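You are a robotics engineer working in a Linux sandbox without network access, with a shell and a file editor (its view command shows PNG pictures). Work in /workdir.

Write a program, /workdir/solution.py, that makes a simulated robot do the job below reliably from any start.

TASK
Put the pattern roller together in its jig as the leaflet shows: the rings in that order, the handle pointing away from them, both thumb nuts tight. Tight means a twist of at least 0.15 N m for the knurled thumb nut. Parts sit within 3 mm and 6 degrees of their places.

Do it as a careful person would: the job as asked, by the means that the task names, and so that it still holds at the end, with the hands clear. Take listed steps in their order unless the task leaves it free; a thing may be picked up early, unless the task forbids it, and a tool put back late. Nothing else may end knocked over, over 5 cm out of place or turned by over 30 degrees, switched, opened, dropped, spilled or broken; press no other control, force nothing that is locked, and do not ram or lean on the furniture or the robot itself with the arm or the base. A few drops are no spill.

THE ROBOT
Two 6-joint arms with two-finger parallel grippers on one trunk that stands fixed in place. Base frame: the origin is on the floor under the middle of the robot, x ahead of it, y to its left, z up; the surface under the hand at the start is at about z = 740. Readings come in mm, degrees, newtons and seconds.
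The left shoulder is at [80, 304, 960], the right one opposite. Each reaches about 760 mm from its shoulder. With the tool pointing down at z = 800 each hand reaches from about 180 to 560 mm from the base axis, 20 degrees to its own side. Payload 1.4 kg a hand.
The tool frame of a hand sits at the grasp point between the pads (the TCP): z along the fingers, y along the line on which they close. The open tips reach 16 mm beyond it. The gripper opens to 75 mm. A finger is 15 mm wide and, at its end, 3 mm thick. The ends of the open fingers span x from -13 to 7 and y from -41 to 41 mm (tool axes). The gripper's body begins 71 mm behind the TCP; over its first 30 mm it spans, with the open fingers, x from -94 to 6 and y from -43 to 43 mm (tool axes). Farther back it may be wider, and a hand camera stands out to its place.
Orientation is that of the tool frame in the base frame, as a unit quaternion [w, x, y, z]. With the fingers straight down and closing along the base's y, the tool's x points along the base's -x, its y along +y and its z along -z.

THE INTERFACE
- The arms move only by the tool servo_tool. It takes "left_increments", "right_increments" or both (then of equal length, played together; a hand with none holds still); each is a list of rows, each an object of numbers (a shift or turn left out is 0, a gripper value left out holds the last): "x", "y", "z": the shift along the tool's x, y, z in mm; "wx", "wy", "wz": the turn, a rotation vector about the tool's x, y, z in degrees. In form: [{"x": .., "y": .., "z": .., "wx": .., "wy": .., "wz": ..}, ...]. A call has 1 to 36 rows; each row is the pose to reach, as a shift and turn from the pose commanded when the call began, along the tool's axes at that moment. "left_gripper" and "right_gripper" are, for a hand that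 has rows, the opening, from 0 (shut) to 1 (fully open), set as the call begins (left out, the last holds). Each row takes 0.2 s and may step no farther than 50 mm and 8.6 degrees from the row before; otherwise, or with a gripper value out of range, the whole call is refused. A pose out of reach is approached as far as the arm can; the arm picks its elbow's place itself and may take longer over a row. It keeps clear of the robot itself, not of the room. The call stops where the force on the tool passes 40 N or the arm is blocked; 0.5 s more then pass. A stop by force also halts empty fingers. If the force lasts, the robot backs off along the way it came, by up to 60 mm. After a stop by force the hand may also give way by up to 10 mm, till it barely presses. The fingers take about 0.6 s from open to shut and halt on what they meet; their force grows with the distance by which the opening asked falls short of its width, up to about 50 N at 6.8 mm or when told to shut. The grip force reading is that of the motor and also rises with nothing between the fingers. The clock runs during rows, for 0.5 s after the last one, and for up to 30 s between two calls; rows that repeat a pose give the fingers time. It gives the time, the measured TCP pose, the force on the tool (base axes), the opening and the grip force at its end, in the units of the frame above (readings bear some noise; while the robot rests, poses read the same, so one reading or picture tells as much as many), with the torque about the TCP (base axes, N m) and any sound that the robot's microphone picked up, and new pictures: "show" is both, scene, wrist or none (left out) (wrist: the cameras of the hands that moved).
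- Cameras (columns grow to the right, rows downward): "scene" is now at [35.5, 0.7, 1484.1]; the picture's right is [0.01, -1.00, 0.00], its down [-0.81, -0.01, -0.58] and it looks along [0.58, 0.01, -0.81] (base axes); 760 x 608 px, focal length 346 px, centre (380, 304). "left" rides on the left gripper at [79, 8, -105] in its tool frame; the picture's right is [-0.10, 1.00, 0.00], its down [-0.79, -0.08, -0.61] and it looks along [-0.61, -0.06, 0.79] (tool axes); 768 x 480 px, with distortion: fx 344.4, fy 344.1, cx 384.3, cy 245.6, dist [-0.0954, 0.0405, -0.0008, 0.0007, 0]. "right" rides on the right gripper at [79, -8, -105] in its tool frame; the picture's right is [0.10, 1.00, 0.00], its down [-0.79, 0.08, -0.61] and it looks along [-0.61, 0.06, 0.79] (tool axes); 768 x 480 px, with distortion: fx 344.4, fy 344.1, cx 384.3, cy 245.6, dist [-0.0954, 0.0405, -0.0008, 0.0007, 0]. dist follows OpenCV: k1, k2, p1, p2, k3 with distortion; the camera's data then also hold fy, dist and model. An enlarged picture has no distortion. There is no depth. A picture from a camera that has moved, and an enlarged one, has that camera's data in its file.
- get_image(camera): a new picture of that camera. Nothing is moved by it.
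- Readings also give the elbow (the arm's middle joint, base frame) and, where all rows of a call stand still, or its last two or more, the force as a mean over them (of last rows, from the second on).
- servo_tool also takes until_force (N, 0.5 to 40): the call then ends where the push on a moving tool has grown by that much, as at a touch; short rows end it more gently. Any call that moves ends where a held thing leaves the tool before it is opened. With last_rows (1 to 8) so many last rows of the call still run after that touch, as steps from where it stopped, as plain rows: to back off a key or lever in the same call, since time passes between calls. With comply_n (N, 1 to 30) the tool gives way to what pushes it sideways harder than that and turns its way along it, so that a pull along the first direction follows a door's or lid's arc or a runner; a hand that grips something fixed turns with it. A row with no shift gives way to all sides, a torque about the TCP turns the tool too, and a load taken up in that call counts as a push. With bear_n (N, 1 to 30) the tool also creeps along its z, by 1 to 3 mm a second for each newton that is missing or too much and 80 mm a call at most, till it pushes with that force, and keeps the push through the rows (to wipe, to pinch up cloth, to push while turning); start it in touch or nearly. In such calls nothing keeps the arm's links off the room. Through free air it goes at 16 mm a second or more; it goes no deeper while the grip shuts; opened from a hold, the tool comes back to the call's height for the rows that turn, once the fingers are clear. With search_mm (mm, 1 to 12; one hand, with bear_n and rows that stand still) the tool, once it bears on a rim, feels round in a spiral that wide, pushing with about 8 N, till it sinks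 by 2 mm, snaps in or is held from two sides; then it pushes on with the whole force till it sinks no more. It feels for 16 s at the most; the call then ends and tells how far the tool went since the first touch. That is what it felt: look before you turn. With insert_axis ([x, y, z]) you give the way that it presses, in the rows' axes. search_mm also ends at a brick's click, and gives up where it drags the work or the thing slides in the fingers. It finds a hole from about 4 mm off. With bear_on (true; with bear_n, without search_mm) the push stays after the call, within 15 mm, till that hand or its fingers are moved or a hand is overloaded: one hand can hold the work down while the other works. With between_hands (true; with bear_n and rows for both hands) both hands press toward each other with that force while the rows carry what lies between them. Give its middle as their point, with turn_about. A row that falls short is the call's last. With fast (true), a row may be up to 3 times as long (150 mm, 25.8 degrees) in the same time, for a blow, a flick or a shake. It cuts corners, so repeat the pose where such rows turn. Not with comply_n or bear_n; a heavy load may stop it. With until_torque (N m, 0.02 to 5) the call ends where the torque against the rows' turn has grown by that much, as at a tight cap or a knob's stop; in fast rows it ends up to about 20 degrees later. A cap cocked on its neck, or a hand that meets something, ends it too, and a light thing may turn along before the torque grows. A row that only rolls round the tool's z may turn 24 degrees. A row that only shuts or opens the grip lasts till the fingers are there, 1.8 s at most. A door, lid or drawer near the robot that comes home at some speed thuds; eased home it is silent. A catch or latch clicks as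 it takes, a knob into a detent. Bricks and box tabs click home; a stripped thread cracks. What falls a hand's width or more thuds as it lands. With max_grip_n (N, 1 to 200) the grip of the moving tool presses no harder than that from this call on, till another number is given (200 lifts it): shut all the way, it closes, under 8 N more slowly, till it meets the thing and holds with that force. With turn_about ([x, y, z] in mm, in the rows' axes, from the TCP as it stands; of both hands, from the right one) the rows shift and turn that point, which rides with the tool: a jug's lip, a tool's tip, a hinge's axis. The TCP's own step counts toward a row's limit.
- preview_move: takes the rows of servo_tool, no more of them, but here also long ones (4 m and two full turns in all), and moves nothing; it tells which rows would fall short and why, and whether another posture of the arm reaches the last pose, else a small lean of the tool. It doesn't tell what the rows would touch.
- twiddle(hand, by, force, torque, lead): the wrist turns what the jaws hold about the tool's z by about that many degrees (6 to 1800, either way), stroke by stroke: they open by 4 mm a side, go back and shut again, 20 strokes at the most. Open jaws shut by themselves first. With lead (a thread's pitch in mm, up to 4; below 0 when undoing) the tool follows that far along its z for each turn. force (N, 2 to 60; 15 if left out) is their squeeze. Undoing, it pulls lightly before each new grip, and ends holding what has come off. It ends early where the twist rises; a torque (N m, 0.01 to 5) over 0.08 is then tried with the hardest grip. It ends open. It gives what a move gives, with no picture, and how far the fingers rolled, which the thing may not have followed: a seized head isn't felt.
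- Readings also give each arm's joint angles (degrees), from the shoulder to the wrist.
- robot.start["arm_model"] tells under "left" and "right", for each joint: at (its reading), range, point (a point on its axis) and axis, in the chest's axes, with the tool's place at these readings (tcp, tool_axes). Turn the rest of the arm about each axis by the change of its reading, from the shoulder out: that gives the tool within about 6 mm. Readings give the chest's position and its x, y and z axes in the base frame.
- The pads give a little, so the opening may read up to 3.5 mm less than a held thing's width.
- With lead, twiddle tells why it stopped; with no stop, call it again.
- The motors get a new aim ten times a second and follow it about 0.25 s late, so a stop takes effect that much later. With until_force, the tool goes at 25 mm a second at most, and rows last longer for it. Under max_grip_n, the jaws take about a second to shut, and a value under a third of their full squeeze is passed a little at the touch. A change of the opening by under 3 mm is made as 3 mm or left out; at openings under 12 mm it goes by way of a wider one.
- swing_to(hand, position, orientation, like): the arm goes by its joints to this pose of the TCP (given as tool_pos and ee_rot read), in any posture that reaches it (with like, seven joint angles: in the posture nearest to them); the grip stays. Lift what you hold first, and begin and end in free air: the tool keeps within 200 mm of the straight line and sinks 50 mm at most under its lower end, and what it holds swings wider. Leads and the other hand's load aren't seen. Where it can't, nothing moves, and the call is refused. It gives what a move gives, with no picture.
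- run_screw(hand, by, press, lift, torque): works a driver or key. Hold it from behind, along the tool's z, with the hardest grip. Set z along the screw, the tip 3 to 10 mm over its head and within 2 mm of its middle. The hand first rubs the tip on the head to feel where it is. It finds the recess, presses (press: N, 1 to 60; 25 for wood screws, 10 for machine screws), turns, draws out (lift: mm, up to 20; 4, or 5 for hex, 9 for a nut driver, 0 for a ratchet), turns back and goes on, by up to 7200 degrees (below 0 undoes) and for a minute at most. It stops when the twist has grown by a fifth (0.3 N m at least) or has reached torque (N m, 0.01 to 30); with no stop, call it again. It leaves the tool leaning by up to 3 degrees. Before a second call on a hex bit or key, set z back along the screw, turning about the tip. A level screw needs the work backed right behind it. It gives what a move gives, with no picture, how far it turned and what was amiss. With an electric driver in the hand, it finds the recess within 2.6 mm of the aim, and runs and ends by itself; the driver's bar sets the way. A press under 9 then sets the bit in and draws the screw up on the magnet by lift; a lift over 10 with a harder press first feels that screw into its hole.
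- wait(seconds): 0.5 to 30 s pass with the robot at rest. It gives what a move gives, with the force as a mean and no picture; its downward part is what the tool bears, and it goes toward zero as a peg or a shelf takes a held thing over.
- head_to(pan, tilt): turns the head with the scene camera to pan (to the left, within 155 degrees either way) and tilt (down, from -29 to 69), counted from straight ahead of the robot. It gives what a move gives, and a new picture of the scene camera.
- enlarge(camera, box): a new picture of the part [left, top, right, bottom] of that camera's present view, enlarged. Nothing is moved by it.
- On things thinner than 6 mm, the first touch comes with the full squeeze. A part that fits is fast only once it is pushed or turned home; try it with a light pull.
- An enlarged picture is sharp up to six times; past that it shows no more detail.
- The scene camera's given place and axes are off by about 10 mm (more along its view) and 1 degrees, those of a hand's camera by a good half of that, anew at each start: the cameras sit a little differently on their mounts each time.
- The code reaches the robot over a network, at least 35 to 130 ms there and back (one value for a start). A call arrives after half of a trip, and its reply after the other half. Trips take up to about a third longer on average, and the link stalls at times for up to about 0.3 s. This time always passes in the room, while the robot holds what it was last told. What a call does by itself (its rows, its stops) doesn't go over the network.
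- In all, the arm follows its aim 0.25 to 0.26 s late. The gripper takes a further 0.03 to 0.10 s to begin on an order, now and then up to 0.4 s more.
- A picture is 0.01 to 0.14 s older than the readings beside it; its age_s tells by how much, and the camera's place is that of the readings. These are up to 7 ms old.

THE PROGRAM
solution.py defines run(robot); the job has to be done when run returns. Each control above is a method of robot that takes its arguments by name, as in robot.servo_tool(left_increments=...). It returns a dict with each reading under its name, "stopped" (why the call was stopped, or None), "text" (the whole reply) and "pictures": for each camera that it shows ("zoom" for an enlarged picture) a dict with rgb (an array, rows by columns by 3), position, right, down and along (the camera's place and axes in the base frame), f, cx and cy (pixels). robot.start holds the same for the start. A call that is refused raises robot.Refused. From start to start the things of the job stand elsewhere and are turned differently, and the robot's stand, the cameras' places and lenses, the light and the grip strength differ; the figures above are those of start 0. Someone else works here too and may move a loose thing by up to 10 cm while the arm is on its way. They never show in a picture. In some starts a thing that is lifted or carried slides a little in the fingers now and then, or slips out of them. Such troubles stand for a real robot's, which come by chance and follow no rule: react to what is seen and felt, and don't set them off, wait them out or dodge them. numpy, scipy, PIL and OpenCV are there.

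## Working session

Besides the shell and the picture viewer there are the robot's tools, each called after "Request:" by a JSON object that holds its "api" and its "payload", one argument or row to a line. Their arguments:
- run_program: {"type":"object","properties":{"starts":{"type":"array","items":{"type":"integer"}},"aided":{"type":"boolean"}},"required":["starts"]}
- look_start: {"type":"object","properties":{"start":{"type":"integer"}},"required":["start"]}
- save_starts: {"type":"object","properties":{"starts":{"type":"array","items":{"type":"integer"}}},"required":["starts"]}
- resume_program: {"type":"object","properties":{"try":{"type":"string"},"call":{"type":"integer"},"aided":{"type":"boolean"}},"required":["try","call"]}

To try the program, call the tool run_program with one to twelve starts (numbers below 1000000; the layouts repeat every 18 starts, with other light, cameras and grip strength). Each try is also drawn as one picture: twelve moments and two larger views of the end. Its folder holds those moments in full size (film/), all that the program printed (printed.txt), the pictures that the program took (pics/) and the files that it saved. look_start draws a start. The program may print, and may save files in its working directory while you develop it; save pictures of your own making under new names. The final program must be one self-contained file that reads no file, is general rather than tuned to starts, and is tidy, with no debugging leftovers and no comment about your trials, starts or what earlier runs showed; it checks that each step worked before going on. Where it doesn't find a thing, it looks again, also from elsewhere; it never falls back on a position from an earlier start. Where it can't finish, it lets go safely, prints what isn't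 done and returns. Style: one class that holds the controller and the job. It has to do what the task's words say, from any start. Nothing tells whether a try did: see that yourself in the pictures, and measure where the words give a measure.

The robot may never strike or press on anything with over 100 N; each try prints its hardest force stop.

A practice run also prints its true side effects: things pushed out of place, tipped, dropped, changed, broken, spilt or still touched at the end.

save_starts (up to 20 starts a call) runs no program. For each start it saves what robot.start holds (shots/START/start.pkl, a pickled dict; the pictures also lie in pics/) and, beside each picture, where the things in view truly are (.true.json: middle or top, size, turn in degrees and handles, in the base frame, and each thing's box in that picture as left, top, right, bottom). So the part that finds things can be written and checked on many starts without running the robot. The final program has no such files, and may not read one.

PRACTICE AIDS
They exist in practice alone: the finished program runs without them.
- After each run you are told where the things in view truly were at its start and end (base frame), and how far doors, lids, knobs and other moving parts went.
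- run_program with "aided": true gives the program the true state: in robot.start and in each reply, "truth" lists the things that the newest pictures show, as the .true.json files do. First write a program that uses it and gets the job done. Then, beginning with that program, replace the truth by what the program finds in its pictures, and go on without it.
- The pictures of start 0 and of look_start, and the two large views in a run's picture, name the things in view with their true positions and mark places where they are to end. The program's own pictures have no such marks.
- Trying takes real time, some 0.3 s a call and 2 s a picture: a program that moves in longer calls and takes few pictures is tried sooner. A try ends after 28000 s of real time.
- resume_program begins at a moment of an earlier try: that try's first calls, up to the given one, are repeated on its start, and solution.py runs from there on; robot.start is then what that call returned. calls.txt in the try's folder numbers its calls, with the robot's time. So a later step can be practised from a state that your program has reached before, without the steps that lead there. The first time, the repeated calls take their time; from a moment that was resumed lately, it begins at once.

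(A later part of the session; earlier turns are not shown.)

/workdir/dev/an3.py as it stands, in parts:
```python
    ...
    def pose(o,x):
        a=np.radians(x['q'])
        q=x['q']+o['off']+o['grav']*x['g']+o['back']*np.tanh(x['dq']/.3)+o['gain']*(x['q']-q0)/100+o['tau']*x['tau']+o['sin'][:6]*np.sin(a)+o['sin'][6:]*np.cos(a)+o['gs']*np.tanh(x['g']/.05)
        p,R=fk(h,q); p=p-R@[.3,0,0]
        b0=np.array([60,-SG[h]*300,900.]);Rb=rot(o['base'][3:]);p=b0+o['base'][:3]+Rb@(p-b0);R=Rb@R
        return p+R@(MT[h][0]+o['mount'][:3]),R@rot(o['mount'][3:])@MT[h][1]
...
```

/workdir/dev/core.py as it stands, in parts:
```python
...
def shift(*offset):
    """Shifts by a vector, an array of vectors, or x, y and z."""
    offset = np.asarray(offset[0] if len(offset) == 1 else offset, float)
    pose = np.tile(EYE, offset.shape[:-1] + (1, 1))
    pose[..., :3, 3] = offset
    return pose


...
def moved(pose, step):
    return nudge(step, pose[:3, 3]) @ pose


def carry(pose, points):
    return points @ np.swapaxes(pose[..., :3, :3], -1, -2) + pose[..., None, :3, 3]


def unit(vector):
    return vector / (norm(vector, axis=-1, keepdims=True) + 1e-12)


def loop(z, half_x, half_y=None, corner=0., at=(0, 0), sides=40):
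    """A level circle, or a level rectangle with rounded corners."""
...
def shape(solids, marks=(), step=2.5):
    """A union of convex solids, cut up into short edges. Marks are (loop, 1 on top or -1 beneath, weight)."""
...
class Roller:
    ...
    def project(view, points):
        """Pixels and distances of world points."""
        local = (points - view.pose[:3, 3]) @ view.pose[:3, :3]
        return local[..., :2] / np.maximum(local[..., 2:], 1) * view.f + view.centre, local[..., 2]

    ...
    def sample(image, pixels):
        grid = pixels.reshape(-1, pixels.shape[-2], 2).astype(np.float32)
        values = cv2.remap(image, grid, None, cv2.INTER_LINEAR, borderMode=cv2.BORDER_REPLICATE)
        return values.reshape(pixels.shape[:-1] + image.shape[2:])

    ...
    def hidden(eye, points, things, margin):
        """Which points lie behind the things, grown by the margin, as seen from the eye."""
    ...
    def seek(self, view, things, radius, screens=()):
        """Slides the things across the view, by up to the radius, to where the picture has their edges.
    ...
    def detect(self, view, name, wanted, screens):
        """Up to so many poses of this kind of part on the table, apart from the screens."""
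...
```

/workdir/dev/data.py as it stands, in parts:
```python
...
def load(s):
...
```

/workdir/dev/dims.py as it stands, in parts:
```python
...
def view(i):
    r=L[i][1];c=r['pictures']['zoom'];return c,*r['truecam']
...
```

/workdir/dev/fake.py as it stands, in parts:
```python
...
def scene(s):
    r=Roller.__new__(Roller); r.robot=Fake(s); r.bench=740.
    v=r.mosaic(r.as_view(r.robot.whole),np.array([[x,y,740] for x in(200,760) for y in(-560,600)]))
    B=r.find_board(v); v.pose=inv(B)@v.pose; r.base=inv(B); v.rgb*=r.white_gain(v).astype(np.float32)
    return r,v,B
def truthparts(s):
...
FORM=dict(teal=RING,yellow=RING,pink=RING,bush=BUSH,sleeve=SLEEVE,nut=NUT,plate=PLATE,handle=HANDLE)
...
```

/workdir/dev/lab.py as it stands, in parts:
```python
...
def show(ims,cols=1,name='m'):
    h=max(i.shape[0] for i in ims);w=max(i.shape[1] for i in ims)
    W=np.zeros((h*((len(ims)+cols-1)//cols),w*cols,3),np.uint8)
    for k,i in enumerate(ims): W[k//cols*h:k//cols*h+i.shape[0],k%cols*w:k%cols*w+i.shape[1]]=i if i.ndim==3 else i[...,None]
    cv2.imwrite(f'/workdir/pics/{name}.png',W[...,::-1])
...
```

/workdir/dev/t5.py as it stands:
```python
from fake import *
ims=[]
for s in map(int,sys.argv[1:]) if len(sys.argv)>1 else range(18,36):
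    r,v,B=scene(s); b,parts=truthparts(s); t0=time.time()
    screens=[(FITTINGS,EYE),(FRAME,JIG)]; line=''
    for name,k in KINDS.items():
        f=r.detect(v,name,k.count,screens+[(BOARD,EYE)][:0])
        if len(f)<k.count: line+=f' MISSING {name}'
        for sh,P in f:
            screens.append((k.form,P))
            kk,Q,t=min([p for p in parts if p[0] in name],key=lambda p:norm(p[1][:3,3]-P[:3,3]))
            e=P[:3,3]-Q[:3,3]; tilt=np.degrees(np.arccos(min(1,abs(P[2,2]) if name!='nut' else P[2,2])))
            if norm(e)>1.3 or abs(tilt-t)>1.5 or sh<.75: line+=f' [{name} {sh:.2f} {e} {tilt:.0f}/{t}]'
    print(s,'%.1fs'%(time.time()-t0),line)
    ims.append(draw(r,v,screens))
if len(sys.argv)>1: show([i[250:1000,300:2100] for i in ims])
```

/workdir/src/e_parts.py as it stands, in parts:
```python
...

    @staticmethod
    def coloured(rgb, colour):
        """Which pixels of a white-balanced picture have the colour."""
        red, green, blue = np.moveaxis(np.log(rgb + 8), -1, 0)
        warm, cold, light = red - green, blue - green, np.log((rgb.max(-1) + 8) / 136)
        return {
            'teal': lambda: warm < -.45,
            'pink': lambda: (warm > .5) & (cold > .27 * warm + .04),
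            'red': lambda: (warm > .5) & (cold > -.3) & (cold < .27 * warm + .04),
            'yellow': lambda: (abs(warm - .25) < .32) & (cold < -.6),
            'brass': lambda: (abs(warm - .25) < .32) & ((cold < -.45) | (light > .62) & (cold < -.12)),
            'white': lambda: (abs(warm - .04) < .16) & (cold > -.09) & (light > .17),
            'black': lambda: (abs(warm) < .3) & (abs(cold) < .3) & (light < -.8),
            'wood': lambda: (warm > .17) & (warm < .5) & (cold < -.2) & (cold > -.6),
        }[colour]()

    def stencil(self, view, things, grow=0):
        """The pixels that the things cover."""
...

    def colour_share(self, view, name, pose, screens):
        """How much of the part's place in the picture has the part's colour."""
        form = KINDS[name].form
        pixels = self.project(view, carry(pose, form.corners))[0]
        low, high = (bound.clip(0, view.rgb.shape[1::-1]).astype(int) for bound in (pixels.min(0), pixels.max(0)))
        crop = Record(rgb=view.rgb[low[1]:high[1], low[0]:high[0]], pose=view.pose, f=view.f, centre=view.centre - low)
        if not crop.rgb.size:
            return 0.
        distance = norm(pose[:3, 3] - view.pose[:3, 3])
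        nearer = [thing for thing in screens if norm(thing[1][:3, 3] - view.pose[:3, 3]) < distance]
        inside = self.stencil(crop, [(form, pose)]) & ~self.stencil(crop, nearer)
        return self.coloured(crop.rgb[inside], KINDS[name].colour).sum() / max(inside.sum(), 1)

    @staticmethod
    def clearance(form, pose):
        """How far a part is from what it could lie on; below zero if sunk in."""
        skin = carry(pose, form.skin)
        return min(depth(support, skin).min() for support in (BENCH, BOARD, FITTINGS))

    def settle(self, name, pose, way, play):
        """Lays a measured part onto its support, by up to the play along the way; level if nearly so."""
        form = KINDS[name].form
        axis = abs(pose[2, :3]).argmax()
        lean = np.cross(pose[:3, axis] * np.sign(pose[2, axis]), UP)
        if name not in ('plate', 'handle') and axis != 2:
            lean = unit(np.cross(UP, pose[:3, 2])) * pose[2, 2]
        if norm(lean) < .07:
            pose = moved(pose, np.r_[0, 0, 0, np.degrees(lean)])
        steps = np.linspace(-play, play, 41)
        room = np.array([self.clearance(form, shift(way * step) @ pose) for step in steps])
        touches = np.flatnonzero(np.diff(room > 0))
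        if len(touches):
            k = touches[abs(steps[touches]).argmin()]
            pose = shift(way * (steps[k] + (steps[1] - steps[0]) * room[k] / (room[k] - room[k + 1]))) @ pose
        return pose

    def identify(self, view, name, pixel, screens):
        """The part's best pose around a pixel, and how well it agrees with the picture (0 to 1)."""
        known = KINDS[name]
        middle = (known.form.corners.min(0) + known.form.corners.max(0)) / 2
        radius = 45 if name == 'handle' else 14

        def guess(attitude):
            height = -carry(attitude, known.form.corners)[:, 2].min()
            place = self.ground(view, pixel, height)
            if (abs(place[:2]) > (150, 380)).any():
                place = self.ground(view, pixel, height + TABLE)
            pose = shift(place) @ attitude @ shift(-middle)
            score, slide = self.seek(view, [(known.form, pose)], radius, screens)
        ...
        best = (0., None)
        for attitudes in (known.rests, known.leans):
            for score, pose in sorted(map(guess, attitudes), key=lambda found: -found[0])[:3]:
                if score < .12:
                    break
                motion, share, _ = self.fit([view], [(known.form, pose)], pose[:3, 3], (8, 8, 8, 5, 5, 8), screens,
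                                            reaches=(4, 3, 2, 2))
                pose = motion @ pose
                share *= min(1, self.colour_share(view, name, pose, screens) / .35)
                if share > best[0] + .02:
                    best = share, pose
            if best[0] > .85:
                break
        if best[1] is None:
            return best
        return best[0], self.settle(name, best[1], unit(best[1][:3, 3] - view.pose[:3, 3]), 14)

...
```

```bash
cd /workdir && cat dev/base.py dev/base2.py dev/an3.py dev/x4.py dev/calib.txt
```

```text
import numpy as np
from scipy.spatial.transform import Rotation as Ro
def Rx(a):
    c,s=np.cos(np.radians(a)),np.sin(np.radians(a)); return np.array([[1,0,0],[0,c,-s],[0,s,c]])
def Ry(a):
    c,s=np.cos(np.radians(a)),np.sin(np.radians(a)); return np.array([[c,0,s],[0,1,0],[-s,0,c]])
def Rz(a):
    c,s=np.cos(np.radians(a)),np.sin(np.radians(a)); return np.array([[c,-s,0],[s,c,0],[0,0,1]])
SG={'left':-1,'right':1}
TOOL=np.array([44.3,0,166.3])
def fk(hand,q):
    s=SG[hand]
    if len(q)==7: q=[q[0],q[1],q[3],q[4],q[5],q[6]]
    A=Rz(s*q[0]); B=A@Ry(q[1]+q[2]+q[3]); R=B@Rx(s*(q[4]-90))@Rz(s*q[5])
    p=np.array([60,-s*300,960.])+A@([20,0,0]+Ry(q[1])@[0,0,264]+Ry(q[1]+q[2])@[-60,0,245])+B@[0,0,74]+R@TOOL
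    return p,R
def ik(hand,p,R):
    s=SG[hand]
    W=np.asarray(p)-R@TOOL-[60,-s*300,960]
    h=np.degrees(np.arctan2(W[1],W[0]))
    M=Rz(-h)@R
    th=np.degrees(np.arctan2(M[0,2],M[2,2]))%360; b=np.degrees(np.arcsin(-M[1,2])); c=np.degrees(np.arctan2(M[1,0],M[1,1]))
    r=np.hypot(W[0],W[1])-20-74*np.sin(np.radians(th)); z=W[2]-74*np.cos(np.radians(th))
    d=np.hypot(r,z); L1,L2=264,np.hypot(60,245)
    ce=np.clip((d*d-L1*L1-L2*L2)/(2*L1*L2),-1,1); e=np.arccos(ce)
    q2=np.degrees(np.arctan2(r,z)-np.arctan2(L2*np.sin(e),L1+L2*ce)); q4=np.degrees(e+np.arctan2(60,245))
    return np.array([s*h,q2,q4,th-q2-q4,90+s*b,s*c]),d
def orient(head,tilt): # tool pointing down, leaning so that the fingers point along heading by tilt
    return Rz(head)@Ry(180-tilt)
def quat(R):
    x,y,z,w=Ro.from_matrix(R).as_quat(); return [w,x,y,z]
def mat(q): return Ro.from_quat([q[1],q[2],q[3],q[0]]).as_matrix()
import pickle
LO=np.array([-148,-88,2,-88,2,-118]);HI=np.array([173,118,175,88,178,118])
def ok(hand,p,R,m=4):
    q,d=ik(hand,p,R)
    return d<505 and (q>LO+m).all() and (q<HI-m).all()
class B:
    def __init__(s,robot):
        s.r=robot; s.last=robot.start; s.log=[('start',robot.start,None)]
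    def call(s,name,tag='',**k):
        r=getattr(s.r,name)(**k)
        if 'left_tool_pos' in r: s.last=r
        s.log.append((tag or name,r,k)); return r
    def pose(s,h): return np.array(s.last[h+'_tool_pos']),mat(s.last[h+'_ee_rot'])
    def rows(s,h,path):
        p0,R0=s.pose(h); out=[]
        for p,R in path:
            d=R0.T@(p-p0); w=Ro.from_matrix(R0.T@R).as_rotvec(degrees=True)
            out.append(dict(zip(('x','y','z','wx','wy','wz'),map(float,[*d,*w]))))
        return out
    def move(s,h,p,R=None,step=30,hold=0,tag='',grip=None,**k):
        p0,R0=s.pose(h); p=np.array(p,float); R=R0 if R is None else R
        w=Ro.from_matrix(R0.T@R).as_rotvec(degrees=True)
        n=min(36-hold,int(max(1,np.ceil(np.linalg.norm(p-p0)/step),np.ceil(np.linalg.norm(w)/6))))
        path=[(p0+(p-p0)*t,R0@Ro.from_rotvec(w*t,degrees=True).as_matrix()) for t in np.arange(1,n+1)/n]
        path+=path[-1:]*hold
        if grip is not None: k[h+'_gripper']=grip
        return s.call('servo_tool',tag,**{h+'_increments':s.rows(h,path)},**k)
    def save(s): pickle.dump(s.log,open('log.pkl','wb'))
def rot(w): return Ro.from_rotvec(w,degrees=True).as_matrix()
MT={'left':(np.array([78.64,7.95,-104.93]),rot([-28.41,-31.39,91.76])),'right':(np.array([80.51,-7.82,-104.5]),rot([-30.55,-27.69,81.11]))}
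def grav(h,q):
    s=SG[h]
    A=Rz(s*q[0]); o1=np.array([60,-s*300,960.]); o2=o1+A@[20,0,0]; A2=A@Ry(q[1]); o3=o2+A2@[0,0,264]; A3=A2@Ry(q[2]); o4=o3+A3@[-60,0,245]
    B=A3@Ry(q[3]); o5=o4+B@[0,0,74]; C=B@Rx(s*(q[4]-90)); R=C@Rz(s*q[5])
    ax=np.array([[0,0,s],A[:,1],A[:,1],A[:,1],s*B[:,0],s*R[:,2]]); o=np.array([o1,o2,o3,o4,o5,o5])
    com=[o1,(o2+o3)/2,(o3+o4)/2,o4+B@[0,0,50],o5+C@[0,0,20],o5+R@[5,0,70]];m=[0,1.4,1.0,.45,.4,.7]
    return np.array([sum(ax[j]@np.cross(com[k]-o[j],[0,0,-9.81e-3*m[k]]) for k in range(j,6)) for j in range(6)])
class C(B):
    def __init__(s,robot,start):
        super().__init__(robot); s.cal={h:{k:np.array(v) for k,v in CAL[start,h].items()} for h in SG}
    def to_true(s,h,p,R):
        o=s.cal[h];q=ik(h,p+R@[.3,0,0],R)[0]; p,R=fk(h,q+o['off']+o['grav']*grav(h,q)); p=p-R@[.3,0,0]
        b0=np.array([60,-SG[h]*300,900.]);Rb=rot(o['base'][3:]); return b0+o['base'][:3]+Rb@(p-b0),Rb@R
    def to_read(s,h,p,R):
        a,A=np.array(p,float),R
        for i in range(5):
            t,T=s.to_true(h,a,A); a=a+p-t; A=R@T.T@A
        return a,A
    def true(s,h): return s.to_true(h,*s.pose(h))
    def go(s,h,p,R=None,**k):
        R=s.true(h)[1] if R is None else R
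        a,A=s.to_read(h,np.array(p,float),R)
        if not ok(h,a,A,0): print('   unreachable?',np.round(ik(h,a,A)[0]),ik(h,a,A)[1])
        return s.move(h,a,A,**k)
    def cam(s,h):
        p,R=s.true(h);m=s.cal[h]['mount']; return p+R@(MT[h][0]+m[:3]),R@rot(m[3:])@MT[h][1]
    def zoom(s,h,P,z=6,tag='zoom'):
        p,R=s.cam(h);q=(np.array(P)-p)@R;x=q[:2]/q[2];r2=x@x;u,v=x*(1-.0954*r2+.0405*r2*r2)*344.3+[384.3,245.6]
        w,hh=384/z,240/z;u=np.clip(u,w,768-w);v=np.clip(v,hh,480-hh)
        r=s.call('enlarge',tag,camera=h,box=[int(u-w),int(v-hh),int(u-w)+int(2*w),int(v-hh)+int(2*hh)]); r['truecam']=(p,R); return r
from an import *
MT={'left':(np.array([78.64,7.95,-104.93]),rot([-28.41,-31.39,91.76])),'right':(np.array([80.51,-7.82,-104.5]),rot([-30.55,-27.69,81.11]))}
TOOLV=np.array([44.0,0,166.3])
def chain(h,q):
    s=SG[h]
    A=Rz(s*q[0]); o1=np.array([60,-s*300,960.]); o2=o1+A@[20,0,0]; A2=A@Ry(q[1]); o3=o2+A2@[0,0,264]; A3=A2@Ry(q[2]); o4=o3+A3@[-60,0,245]
    B=A3@Ry(q[3]); o5=o4+B@[0,0,74]; C=B@Rx(s*(q[4]-90)); R=C@Rz(s*q[5]); p=o5+R@TOOLV
    ax=np.array([[0,0,s],A[:,1],A[:,1],A[:,1],s*B[:,0],s*R[:,2]]); o=np.array([o1,o2,o3,o4,o5,o5])
    com=[o1,(o2+o3)/2,(o3+o4)/2,o4+B@[0,0,50],o5+C@[0,0,20],o5+R@[5,0,70]];m=[0,1.4,1.0,.45,.4,.7]
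    g=np.array([sum(ax[j]@np.cross(com[k]-o[j],[0,0,-9.81e-3*m[k]]) for k in range(j,6)) for j in range(6)])
    return p,R,g,ax,o
def q6(h,r): return np.array(r[h+'_joint angles'])[[0,1,3,4,5,6]]
def qcam(h,c):
    R=camR(c)@MT[h][1].T; p=c['position']-R@MT[h][0]
    return ik(h,p+R@[.3,0,0],R)[0]
def load(s,h):
    M,D=pickle.load(open(f'dev/cal{s}.pkl','rb'))
    d=[x for x in D if x['h']==h and x['pnp'] and len(x['obs'])>=4]
    for x in d:
        x['q']=qcam(h,x['cam']); x['g']=chain(h,x['q'])[2]; x['dq']=q6(h,x['r'])-q6(h,x['prev'])
        x['P']=np.array([M[o[0]][1] for o in x['obs']]);x['uv']=np.array([o[1] for o in x['obs']])
        p,R,g,ax,o=chain(h,x['q'])
        F=np.array(x['r'][h+'_wrist_force']);T=np.array(x['r'][h+'_ft_torque'])
        x['tau']=np.array([ax[j]@(np.cross(p-o[j],F)/1000+T) for j in range(6)])
    return d
SZ=dict(off=6,mount=6,grav=6,back=6,gain=6,base=6,tau=6,sin=12,gs=6)
def fit(d,h,use,show=True):
    names=list(use); n=sum(SZ[k] for k in names)
    def un(x):
        o={k:np.zeros(SZ[k]) for k in SZ};i=0
        for k in names:o[k]=x[i:i+SZ[k]];i+=SZ[k]
        return o
    q0=np.mean([x['q'] for x in d],0)
    def pose(o,x):
        a=np.radians(x['q'])
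        q=x['q']+o['off']+o['grav']*x['g']+o['back']*np.tanh(x['dq']/.3)+o['gain']*(x['q']-q0)/100+o['tau']*x['tau']+o['sin'][:6]*np.sin(a)+o['sin'][6:]*np.cos(a)+o['gs']*np.tanh(x['g']/.05)
        p,R=fk(h,q); p=p-R@[.3,0,0]
        b0=np.array([60,-SG[h]*300,900.]);Rb=rot(o['base'][3:]);p=b0+o['base'][:3]+Rb@(p-b0);R=Rb@R
        return p+R@(MT[h][0]+o['mount'][:3]),R@rot(o['mount'][3:])@MT[h][1]
    def res(v):
        o=un(v);return np.concatenate([(proj(x['P'],*pose(o,x),x['cam'])-x['uv']).ravel() for x in d]+[v*.1])
    r=least_squares(res,np.zeros(n),loss='soft_l1');o=un(r.x)
    E=np.array([np.r_[x['pnp'][0]-pose(o,x)[0],Ro.from_matrix(x['pnp'][1]@pose(o,x)[1].T).as_rotvec(degrees=True)] for x in d if len(x['obs'])>=6])
    print(h,use,'px rms %.2f'%np.sqrt((r.fun[:-n]**2).mean()),'pose',E.std(0))
    if show:
        for k in names: print('      ',k,o[k])
    return o
if __name__=='__main__':
  for s in(0,8,10):
    for h in SG:
        d=load(s,h);print('==',s,len(d))
        fit(d,h,['off','mount'],0)
        fit(d,h,['off','mount','grav'],0)
        fit(d,h,['off','mount','grav','back'],0)
        fit(d,h,['off','mount','grav','back','base'],0)
        fit(d,h,['off','mount','grav','back','gain','base'],1)
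def run(robot):
    T=robot.start['truth']; T=T['things'] if isinstance(T,dict) else T
    fr=([t['centre'] for t in T if 'board' in t['name']]+[[485,-30,753]])[0]
    b=B(robot)
    for h,y in (('left',450),('right',-450)): b.move(h,[230,y,1020],orient(0,0))
    r=b.call('head_to',pan=0,tilt=55); c=r['pictures']['scene']
    R=np.array([c['right'],c['down'],c['along']]).T
    P=(np.array([[x,y,740] for x in(200,760) for y in(-560,600)])-c['position'])@R
    uv=P[:,:2]/P[:,2:]*c['f']+[c['cx'],c['cy']]
    lo=np.maximum(uv.min(0),0).astype(int);hi=np.minimum(uv.max(0),[760,608])
    n=np.ceil((hi-lo)/[190,152]).astype(int); lo=np.clip(((lo+hi)/2-n*[95,76]).astype(int),0,[760,608]-n*[190,152])
    for j in range(n[1]):
        for i in range(n[0]): b.call('enlarge','tile',camera='scene',box=[int(lo[0]+190*i),int(lo[1]+152*j),int(lo[0]+190*i+190),int(lo[1]+152*j+152)])
    P=(np.array([fr[0]+290,fr[1],870])-c['position'])@R; u,v=P[:2]/P[2]*c['f']+[c['cx'],c['cy']]
    b.call('enlarge','leaflet',camera='scene',box=[int(u-126),int(v-101),int(u+127),int(v+101)])
    for h in SG:
        s=-SG[h]; yc=fr[1]*.5
        for k,(x,y,hd,a) in enumerate([(400,200,0,-15),(380,260,60,-10),(440,170,20,-25),(480,110,-25,25),(400,220,-110,20),(340,60,-80,35),(330,100,-50,5),(330,200,-20,30)]):
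            p=np.array([x+(fr[0]-435)*.4,s*y+yc,960.]);Rr=orient(s*hd,a)
            if not ok(h,p,Rr): p[2]=945; p[0]-=40
            b.move(h,p,Rr); b.call('enlarge','view '+h,camera=h,box=[0,0,768,480])
            if k==0: b.call('enlarge','fingers '+h,camera=h,box=[234,160,534,347])
        b.move(h,[230,s*450,1020],orient(0,0))
    for tag,r,k in b.log:
        for p in r.get('pictures',{}).values(): p['rgb']=None
    b.save()
CAL={(0, 'left'): {'off': [0.004, -0.184, 0.38, -3.029, 0.05, 2.957], 'mount': [7.741, -1.169, -6.775, 0.052, 0.112, 0.527], 'grav': [-0.0, 0.076, 0.212, 0.471, 0.484, 0.314], 'base': [-5.586, 1.381, -1.597, 0.221, -1.38, 0.012]}, (0, 'right'): {'off': [0.228, 0.48, 1.882, 1.619, 2.623, -4.325], 'mount': [2.533, -1.358, -13.0, 0.326, -0.052, -1.403], 'grav': [0.0, 0.033, -0.374, 0.925, 0.975, 1.636], 'base': [6.898, 8.46, -7.261, 0.027, -1.233, 0.232]}, (8, 'left'): {'off': [-0.207, 0.745, 0.324, -1.319, -1.469, -3.296], 'mount': [-2.457, 1.23, 1.006, 0.035, 0.055, 0.195], 'grav': [0.0, 0.037, 0.135, 0.844, 1.525, 2.878], 'base': [-0.613, 0.417, 1.794, 0.073, -1.482, 0.2]}, (8, 'right'): {'off': [0.11, 0.059, -0.046, 0.469, 1.036, 1.428], 'mount': [-5.925, 0.844, 6.607, -0.433, -0.375, 0.307], 'grav': [0.0, 0.019, 0.031, 0.467, 0.524, 1.362], 'base': [2.572, 0.709, -3.105, -0.136, -0.532, 0.101]}, (10, 'left'): {'off': [0.153, -0.17, -0.637, -2.182, 1.349, 3.86], 'mount': [1.114, -2.677, 5.944, -0.647, -0.256, 2.135], 'grav': [-0.0, 0.047, 0.212, 0.536, 1.059, 0.239], 'base': [-7.137, -0.056, 0.097, 0.0, -0.532, -0.153]}, (10, 'right'): {'off': [0.029, -0.129, 1.54, 0.066, 0.507, -2.961], 'mount': [4.384, -2.294, -1.482, -0.107, 0.25, 1.503], 'grav': [0.0, 0.004, -0.335, 0.851, 0.76, 1.274], 'base': [-0.661, 1.872, -4.548, -0.165, -0.275, 0.042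]}}
```

```bash
cd /workdir/dev && cat > t6.py <<'E'
from fake import *
ims=[]
for a in sys.argv[1:]:
    s,k=a.split(':'); s=int(s)
    r,v,B=scene(s); b,parts=truthparts(s)
    for kk,P,t in parts:
        if kk==k:
            u=r.project(v,P[:3,3])[0].astype(int); R=60 if k!='plate' else 80
            im=v.rgb[u[1]-R:u[1]+R,u[0]-R:u[0]+R]
            ims.append(cv2.resize(np.clip(im,0,255).astype(np.uint8),(300,300),interpolation=cv2.INTER_CUBIC)); print(s,k,P[:3,3],t)
show(ims,5)
E
python3 t6.py 18:bush 22:bush 22:plate 21:yellow 24:nut 35:nut 34:bush 27:bush
```

```text
18 bush [-100.  120.    4.] 0
18 bush [121.  36.   4.] 0
22 bush [ 28. 105.   4.] 0
22 bush [114. -24.   4.] 0
22 plate [ -35. -200.    9.] 0
21 yellow [110. 151.   8.] 0
21 yellow [-169.  171.    2.] 19
24 nut [-64. -41.   7.] 0
24 nut [ 137. -199.    7.] 0
35 nut [ 34. -61.   7.] 0
35 nut [ 146. -137.    7.] 0
34 bush [-135.  130.    4.] 0
34 bush [ 141. -139.    4.] 0
27 bush [ 24. 145.   4.] 0
27 bush [87.  7.  4.] 0
```

View /workdir/pics/m.png

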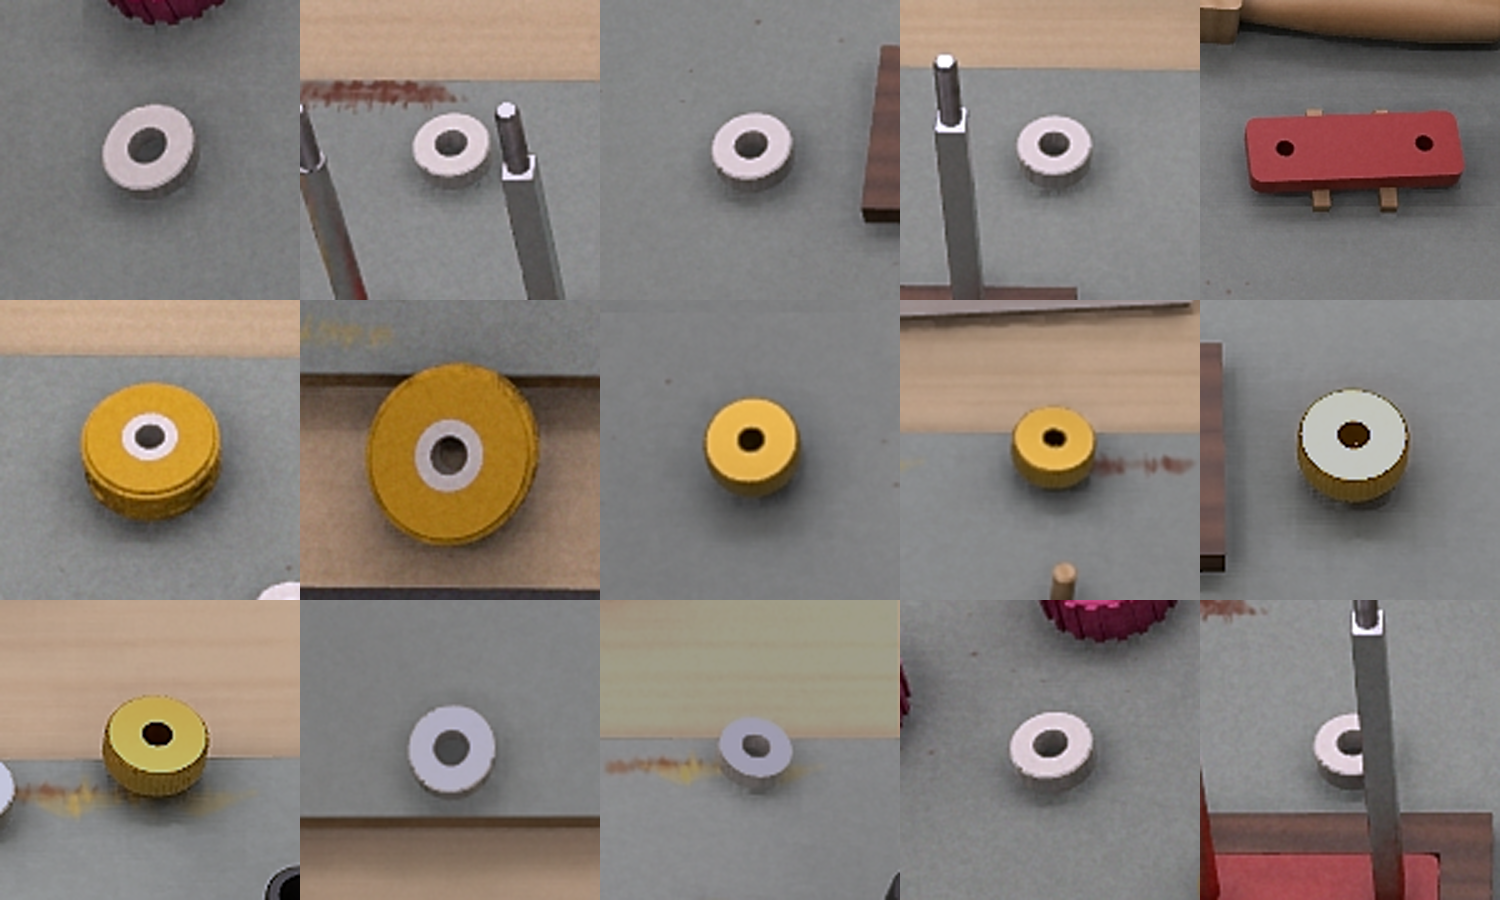

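```bash
cd /workdir/dev && cat > t7.py <<'E'
from fake import *
import pickle
for s in range(18,36):
    r,v,B=scene(s); b,parts=truthparts(s)
    out=''
    for kk,P,t in parts:
        if kk in('nut','bush'):
            u=r.project(v,carry(P,loop(7 if kk=='nut' else 4,8)))[0]; c=np.median(r.sample(v.rgb,u),0)
            eye=unit((v.pose[:3,3]-P[:3,3])*[1,1,0])
            u=r.project(v,P[:3,3]+eye*(12 if kk=='nut' else 11)+[[0,0,1],[0,0,2]])[0]; c2=np.median(r.sample(v.rgb,u),0)
            out+=f' {kk} {c.astype(int)} {c2.astype(int)}'
    print(s,np.percentile(v.rgb.reshape(-1,3),99.9,axis=0).astype(int),out)
E
python3 t7.py
```

```text
18 [210 191 198]  bush [197 182 187] [72 68 67] bush [219 204 210] [84 79 78] nut [167 125  53] [82 66 38] nut [209 159  70] [83 67 36]
19 [204 185 192]  bush [205 193 201] [77 72 69] bush [201 189 195] [83 78 75] nut [146 107  42] [132  84  23] nut [218 179  89] [79 63 29]
20 [227 207 197]  bush [219 202 208] [69 65 62] bush [238 219 225] [85 80 79] nut [288 223 100] [73 56 22] nut [300 242 123] [80 61 24]
21 [221 204 213]  bush [228 213 221] [79 72 68] bush [231 216 225] [56 50 46] nut [243 188  81] [92 72 28] nut [215 165  68] [77 61 28]
22 [216 193 198]  bush [217 202 211] [70 65 61] bush [222 207 216] [76 71 68] nut [244 192  86] [82 64 23] nut [206 158  67] [82 64 24]
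23 [234 213 225]  bush [209 195 203] [73 67 62] bush [214 199 207] [70 64 59] nut [271 214  95] [86 67 25] nut [266 208  93] [87 69 28]
24 [210 186 189]  bush [194 181 188] [77 67 60] bush [202 189 196] [68 63 59] nut [231 180  79] [68 55 27] nut [223 174  77] [84 67 28]
25 [210 190 195]  bush [203 188 194] [107  90  78] bush [216 201 209] [79 73 72] nut [207 159  69] [75 59 28] nut [233 187  88] [80 62 20]
26 [221 203 215]  bush [217 201 208] [70 67 62] bush [219 203 211] [73 68 65] nut [223 171  74] [83 64 23] nut [191 143  60] [86 71 40]
27 [213 189 190]  bush [218 202 210] [83 78 75] bush [222 206 214] [60 54 52] nut [260 215 110] [74 56 18] nut [213 162  68] [85 66 21]
28 [218 195 199]  bush [206 190 197] [107  91  82] bush [212 195 202] [63 60 58] nut [271 213 101] [80 62 22] nut [247 185  80] [72 58 26]
29 [234 210 212]  bush [232 213 220] [78 74 73] bush [217 201 207] [59 54 53] nut [285 218  95] [78 62 26] nut [273 206  90] [74 60 22]
30 [221 200 185]  bush [228 212 220] [79 75 74] bush [226 210 218] [84 79 77] nut [266 225 122] [74 57 23] nut [259 208 100] [79 62 24]
31 [214 192 190]  bush [210 193 201] [74 70 67] bush [209 192 199] [68 64 62] nut [228 174  77] [78 63 33] nut [254 216 122] [85 64 28]
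32 [222 199 208]  bush [230 214 223] [68 63 61] bush [202 187 196] [61 57 53] nut [200 152  63] [67 54 30] nut [193 146  61] [70 57 33]
33 [214 192 179]  bush [230 214 223] [76 72 71] bush [214 199 208] [73 68 66] nut [259 211 104] [80 61 21] nut [290 243 128] [82 61 25]
34 [177 162 176]  bush [177 174 192] [79 74 71] bush [159 156 176] [96 90 88] nut [176 146  65] [80 67 37] nut [159 156 116] [92 72 35]
35 [195 181 201]  bush [178 179 211] [83 77 72] bush [195 197 218] [90 84 79] nut [195 197 189] [84 66 25] nut [195 174  86] [93 74 29]
```

```bash
cd /workdir/dev && cat > t8.py <<'E'
from fake import *
ims=[]
for s in (18,22,27):
    L,o=data.load(s)
    for t,p,r,k in o:
        if t.startswith('fingers'): ims.append(p['rgb']); print(p['f'],p['cx'],p['cy'],p['rgb'].shape,p['position'],r[t.split()[1]+'_tool_pos'],r[t.split()[1]+'_gripper_width'])
show(ims,2)
E
python3 t8.py; cp ../pics/m.png ../pics/m2.png
```

```text
859.9 385.1 219.1 (480, 768, 3) [ 311.5  268.5 1067.1] [361.0, 259.2, 945.7] 74.9
859.9 385.1 219.1 (480, 768, 3) [ 301.7 -155.4 1068.2] [354.7, -147.1, 947.3] 74.9
859.9 385.1 219.1 (480, 768, 3) [ 323.3  249.8 1066.7] [373.9, 240.6, 945.5] 75.0
859.9 385.1 219.1 (480, 768, 3) [ 309.8 -197.6 1071.4] [365.4, -188.7, 951.5] 75.0
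859.9 385.1 219.1 (480, 768, 3) [ 322.4  273.  1073.1] [376.3, 263.8, 953.5] 74.9
859.9 385.1 219.1 (480, 768, 3) [ 307.8 -228.8 1080.1] [366.0, -220.1, 961.8] 74.9
```

View /workdir/pics/m2.png

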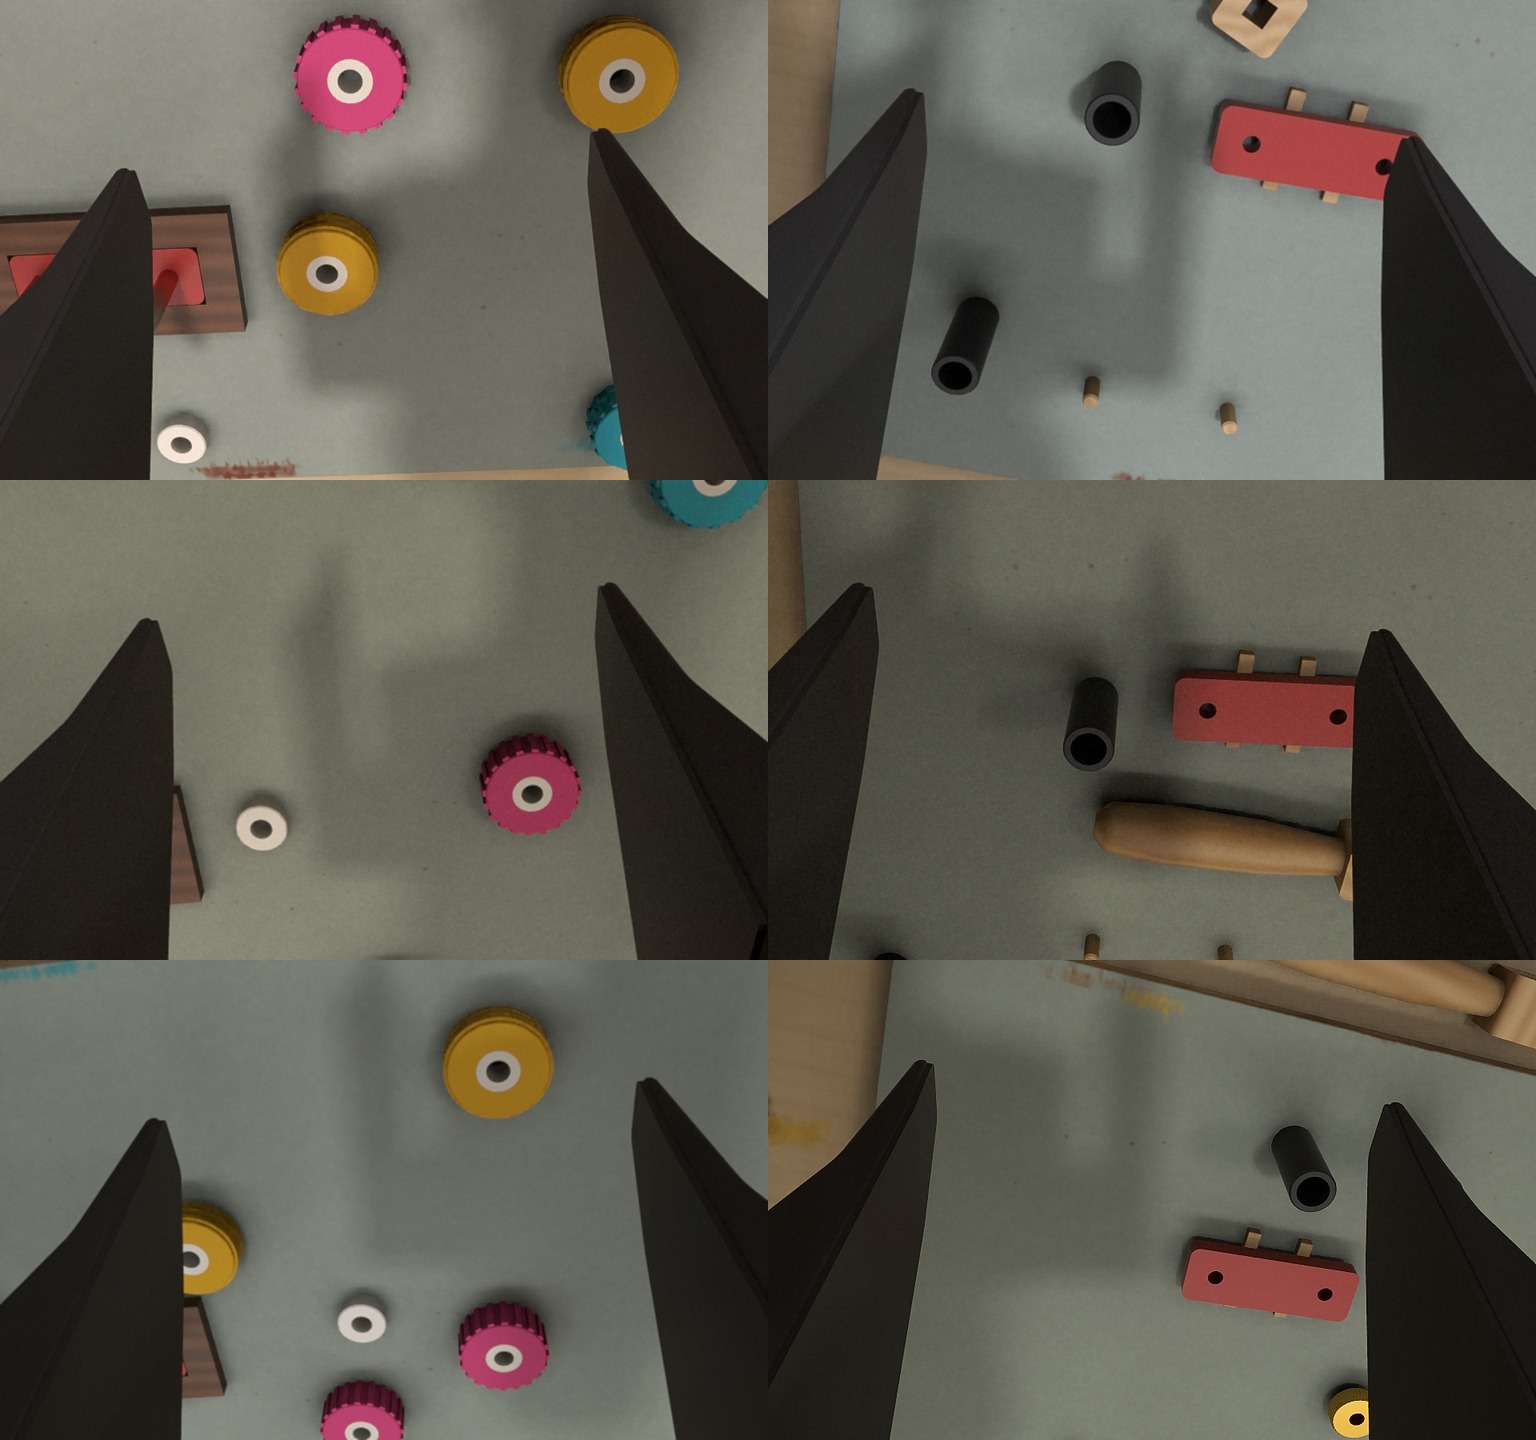

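```bash
cd /workdir && python3 - <<'E'
s=open('src/e_parts.py').read()
s=s.replace("""            'brass': lambda: (abs(warm - .25) < .32) & ((cold < -.45) | (light > .62) & (cold < -.12)),
""","""            'brass': lambda: (abs(warm - .25) < .32) & ((cold < -.45) | (light > .62) & (cold < -.12) | glare),
""")
s=s.replace("""np.log((rgb.max(-1) + 8) / 136)
        return {""","""np.log((rgb.max(-1) + 8) / 136)
        glare = (abs(warm) < .06) & (light > .15)
        return {""")
a=s.index("    def colour_share"); b=s.index("    @staticmethod\n    def clearance")
s=s[:a]+'''    def colour_share(self, view, name, pose, screens):
        """How much more of the part's colour its place in the picture has than the surround; None if unseen."""
        known = KINDS[name]
        pixels, distance = self.project(view, carry(pose, known.form.corners))
        rim = int(6 * view.f / max(distance.min(), 60)) + 1
        low, high = (bound.clip(0, view.rgb.shape[1::-1]).astype(int)
                     for bound in (pixels.min(0) - rim, pixels.max(0) + rim))
        if distance.min() < 20 or (high <= low).any():
            return None
        crop = Record(rgb=view.rgb[low[1]:high[1], low[0]:high[0]], pose=view.pose, f=view.f, centre=view.centre - low)
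        eye, covered = view.pose[:3, 3], self.stencil(crop, [(known.form, pose)])
        skin = carry(pose, known.form.skin[::3])
        nearer = [thing for thing in screens if self.hidden(eye, skin, [thing], -.5).any()]
        inside = covered & ~self.stencil(crop, nearer)
        if inside.sum() < .4 * cv2.contourArea(cv2.convexHull(pixels.astype(np.float32))):
            return None
        match = self.coloured(crop.rgb, known.colour)
        surround = match[~covered & ~self.stencil(crop, screens)]
        return match[inside].mean() - (surround.mean() if surround.size and name != 'handle' else 0)

'''+s[b:]
a=s.index("    def settle"); b=s.index("    def identify")
s=s[:a]+'''    def settle(self, name, pose, way, play):
        """Lays a measured part onto the first support along the way, within the play; level if nearly so."""
        axis = abs(pose[2, :3]).argmax()
        lean = np.cross(pose[:3, axis] * np.sign(pose[2, axis]), UP)
        if name not in ('plate', 'handle') and axis != 2:
            lean = unit(np.cross(UP, pose[:3, 2])) * pose[2, 2]
        if norm(lean) < (.14 if KINDS[name].width < 25 else .07):
            pose = moved(pose, np.r_[0, 0, 0, np.degrees(lean)])
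        steps = np.linspace(-play, play, 61)
        room = np.array([self.clearance(KINDS[name].form, shift(way * step) @ pose) for step in steps])
        for k in np.flatnonzero((room[:-1] > 0) & (room[1:] <= 0))[:1]:
            pose = shift(way * (steps[k] + (steps[1] - steps[0]) * room[k] / (room[k] - room[k + 1]))) @ pose
        return pose

'''+s[b:]
s=s.replace("radius = 45 if name == 'handle' else 14","radius = max(14, .4 * np.ptp(known.form.corners[:, 0]))")
s=s.replace("share *= min(1, self.colour_share(view, name, pose, screens) / .35)","share *= min(1, (self.colour_share(view, name, pose, screens) or 0) / .35)")
s=s.replace("unit(best[1][:3, 3] - view.pose[:3, 3]), 14)","unit(best[1][:3, 3] - view.pose[:3, 3]), 30)")
open('src/e_parts.py','w').write(s)
E
cd dev && time python3 t5.py
```

```text
18 4.0s  [handle 0.80 [ 0.39 -0.79 -0.02] 90/0] [bush 0.79 [ 138.81 -258.78   -5.01] 90/0]
19 2.8s 
20 3.1s 
21 3.6s  [yellow ring 0.87 [-1.09  0.14  1.16] 12/19]
22 3.5s  [bush 0.83 [ 100.04 -235.97   -5.01] 90/0]
23 4.4s 
24 2.8s 
25 2.8s 
26 4.2s 
27 10.2s  [bush 0.79 [168.81 157.16  -5.01] 90/0]
28 2.9s 
29 3.0s 
30 3.0s 
31 4.2s  [bush 0.76 [ 262.17 -335.08   -5.01] 90/0]
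32 3.0s 
33 3.9s 
34 4.4s  [yellow ring 0.89 [-0.17 -0.29 -0.11] 33/31] [bush 0.95 [ 0.22 -0.16  2.32] 14/0] [bush 0.73 [ 0.01 -0.23  0.  ] 0/0]
35 3.9s  [teal ring 0.94 [ 0.15  0.58 -0.05] 29/27]
real	1m22.611s
user	1m16.968s
sys	0m2.306s
```

```bash
cd /workdir/dev && cat > t9.py <<'E'
from fake import *
for s in map(int,sys.argv[1:]):
    r,v,B=scene(s); b,parts=truthparts(s)
    screens=[(FITTINGS,EYE),(FRAME,JIG)]+[(FORM[k],P) for k,P,t in parts if k!='bush']
    old=r.identify
    def ident(view,name,pixel,screens):
        sh,P=old(view,name,pixel,screens)
        if P is not None: print(s,name,'%.2f'%sh,P[:3,3],'seek %.2f'%r.seek(view,[(KINDS[name].form,P)],1,screens)[0],'col',r.colour_share(view,name,P,screens))
        return sh,P
    r.identify=ident
    r.detect(v,'bush',6,screens)
    print([(k,round(r.seek(v,[(FORM[k],P)],1,[])[0],2)) for k,P,t in parts])
E
python3 t9.py 18 22 27 31
```

```text
18 bush 0.79 [ 259.81 -222.78   -1.01] seek 0.54 col 0.30917761100687935
18 bush 0.90 [-99.94 120.21   4.  ] seek 0.88 col 0.6282894736842105
18 bush 0.23 [ 231.23 -192.58   -1.84] seek 0.52 col 0.09726840718452634
18 bush 0.91 [121.06  35.82   4.  ] seek 0.85 col 0.6004411751383768
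18 bush 0.21 [ 229.91 -150.89   -1.85] seek 0.52 col 0.09440583618573462
18 bush 0.29 [227.3  -70.54  -1.85] seek 0.51 col 0.08932461873638342
18 bush 0.21 [ 228.57 -107.25   -1.85] seek 0.51 col 0.062373737373737415
18 bush 0.63 [255.74  -8.67  -1.01] seek 0.19 col 0.49218790582775873
18 bush 0.32 [238.77 126.75  -1.01] seek 0.40 col 0.18217181784753533
18 bush 0.66 [247.12  83.85  -1.48] seek 0.51 col 0.5081658857451794
18 bush 0.59 [ 233.94 -478.54   -1.01] seek 0.41 col 0.2837209302325581
18 bush 0.17 [260.85  40.25  -1.01] seek 0.41 col 0.15725467854336717
[('bush', 0.88), ('teal', 0.86), ('yellow', 0.92), ('pink', 0.74), ('pink', 0.75), ('teal', 0.86), ('yellow', 0.92), ('bush', 0.86), ('sleeve', 0.93), ('sleeve', 0.93), ('handle', 0.76), ('plate', 0.88), ('nut', 0.89), ('nut', 0.9)]
22 bush 0.61 [263.67 158.55  -1.01] seek 0.49 col 0.5567919272400039
22 bush 0.83 [ 214.04 -259.97   -1.01] seek 0.57 col 0.4106031512576432
22 bush 0.96 [ 27.98 104.94   4.  ] seek 0.88 col 0.5960044395116537
22 bush 0.95 [114.06 -24.29   4.  ] seek 0.85 col 0.5951048287638744
22 bush 0.58 [ 223.77 -215.3    -1.77] seek 0.48 col 0.39848736102017457
22 bush 0.64 [253.36 114.33  -1.44] seek 0.50 col 0.4527253699782896
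22 bush 0.60 [ 228.51 -192.11   -1.67] seek 0.48 col 0.419596340526573
22 bush 0.56 [ 229.48 -158.48   -1.74] seek 0.49 col 0.41681280831682666
22 bush 0.19 [240.83   0.5   -1.01] seek 0.34 col 0.16992877868636247
22 bush 0.29 [ 216.21 -122.5    -1.01] seek 0.26 col 0.19593100398053953
22 bush 0.83 [ 214.09 -259.95   -1.01] seek 0.58 col 0.4040793039509342
[('bush', 0.87), ('teal', 0.83), ('yellow', 0.92), ('pink', 0.77), ('pink', 0.78), ('teal', 0.87), ('yellow', 0.93), ('bush', 0.84), ('sleeve', 0.93), ('sleeve', 0.94), ('handle', 0.82), ('plate', 0.88), ('nut', 0.88), ('nut', 0.83)]
27 bush 0.79 [255.81 164.16  -1.01] seek 0.42 col 0.5089749645725082
27 bush 0.89 [ 24.06 144.96   4.  ] seek 0.84 col 0.5858798735511064
27 bush 0.35 [253.31  96.93  -1.01] seek 0.37 col 0.2284013905607657
27 bush 0.66 [254.25  53.15  -1.65] seek 0.52 col 0.48283387128948446
27 bush 0.98 [87.2  6.6  4. ] seek 0.86 col 0.5722339373970345
27 bush 0.48 [227.43  -0.95  -4.41] seek 0.31 col 0.3877755644532681
27 bush 0.58 [232.97  73.59  -2.89] seek 0.46 col 0.4339372522385918
27 bush 0.67 [ 240.1  -481.88   -1.01] seek 0.42 col 0.34688995215311
27 bush 0.87 [ 212.85 -249.71   -1.01] seek 0.59 col 0.303277482786928
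[('bush', 0.84), ('teal', 0.87), ('yellow', 0.92), ('pink', 0.77), ('pink', 0.8), ('teal', 0.84), ('yellow', 0.93), ('bush', 0.53), ('sleeve', 0.93), ('sleeve', 0.92), ('handle', 0.67), ('plate', 0.87), ('nut', 0.88), ('nut', 0.82)]
31 bush 0.76 [ 220.17 -291.08   -1.01] seek 0.55 col 0.3307718579234973
31 bush 0.87 [-42.02  43.96   4.  ] seek 0.88 col 0.6384419983065199
31 bush 0.66 [221.04  85.28  -1.31] seek 0.53 col 0.5016769865841073
31 bush 0.88 [-33.01  92.02   4.  ] seek 0.88 col 0.6400679117147708
31 bush 0.58 [ 226.78 -223.55   -1.46] seek 0.51 col 0.40957981378582886
31 bush 0.56 [ 224.32 -188.97   -1.42] seek 0.50 col 0.3934515603947133
31 bush 0.60 [223.75 -76.95  -1.01] seek 0.21 col 0.41846315025990244
31 bush 0.54 [ 223.82 -263.08   -1.41] seek 0.50 col 0.3609652960046661
31 bush 0.63 [ 233.57 -480.43   -1.01] seek 0.44 col 0.3574549088266385
31 bush 0.77 [217.72 129.18  -1.01] seek 0.46 col 0.5328495931405572
31 bush 0.18 [ 221.76 -184.91   -8.  ] seek 0.18 col 0.3926601137436009
31 bush 0.35 [216.34   1.54  -1.8 ] seek 0.36 col 0.24765417345717367
[('bush', 0.88), ('teal', 0.87), ('yellow', 0.91), ('pink', 0.76), ('pink', 0.79), ('teal', 0.86), ('yellow', 0.93), ('bush', 0.89), ('sleeve', 0.93), ('sleeve', 0.93), ('handle', 0.83), ('plate', 0.89), ('nut', 0.91), ('nut', 0.88)]
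```

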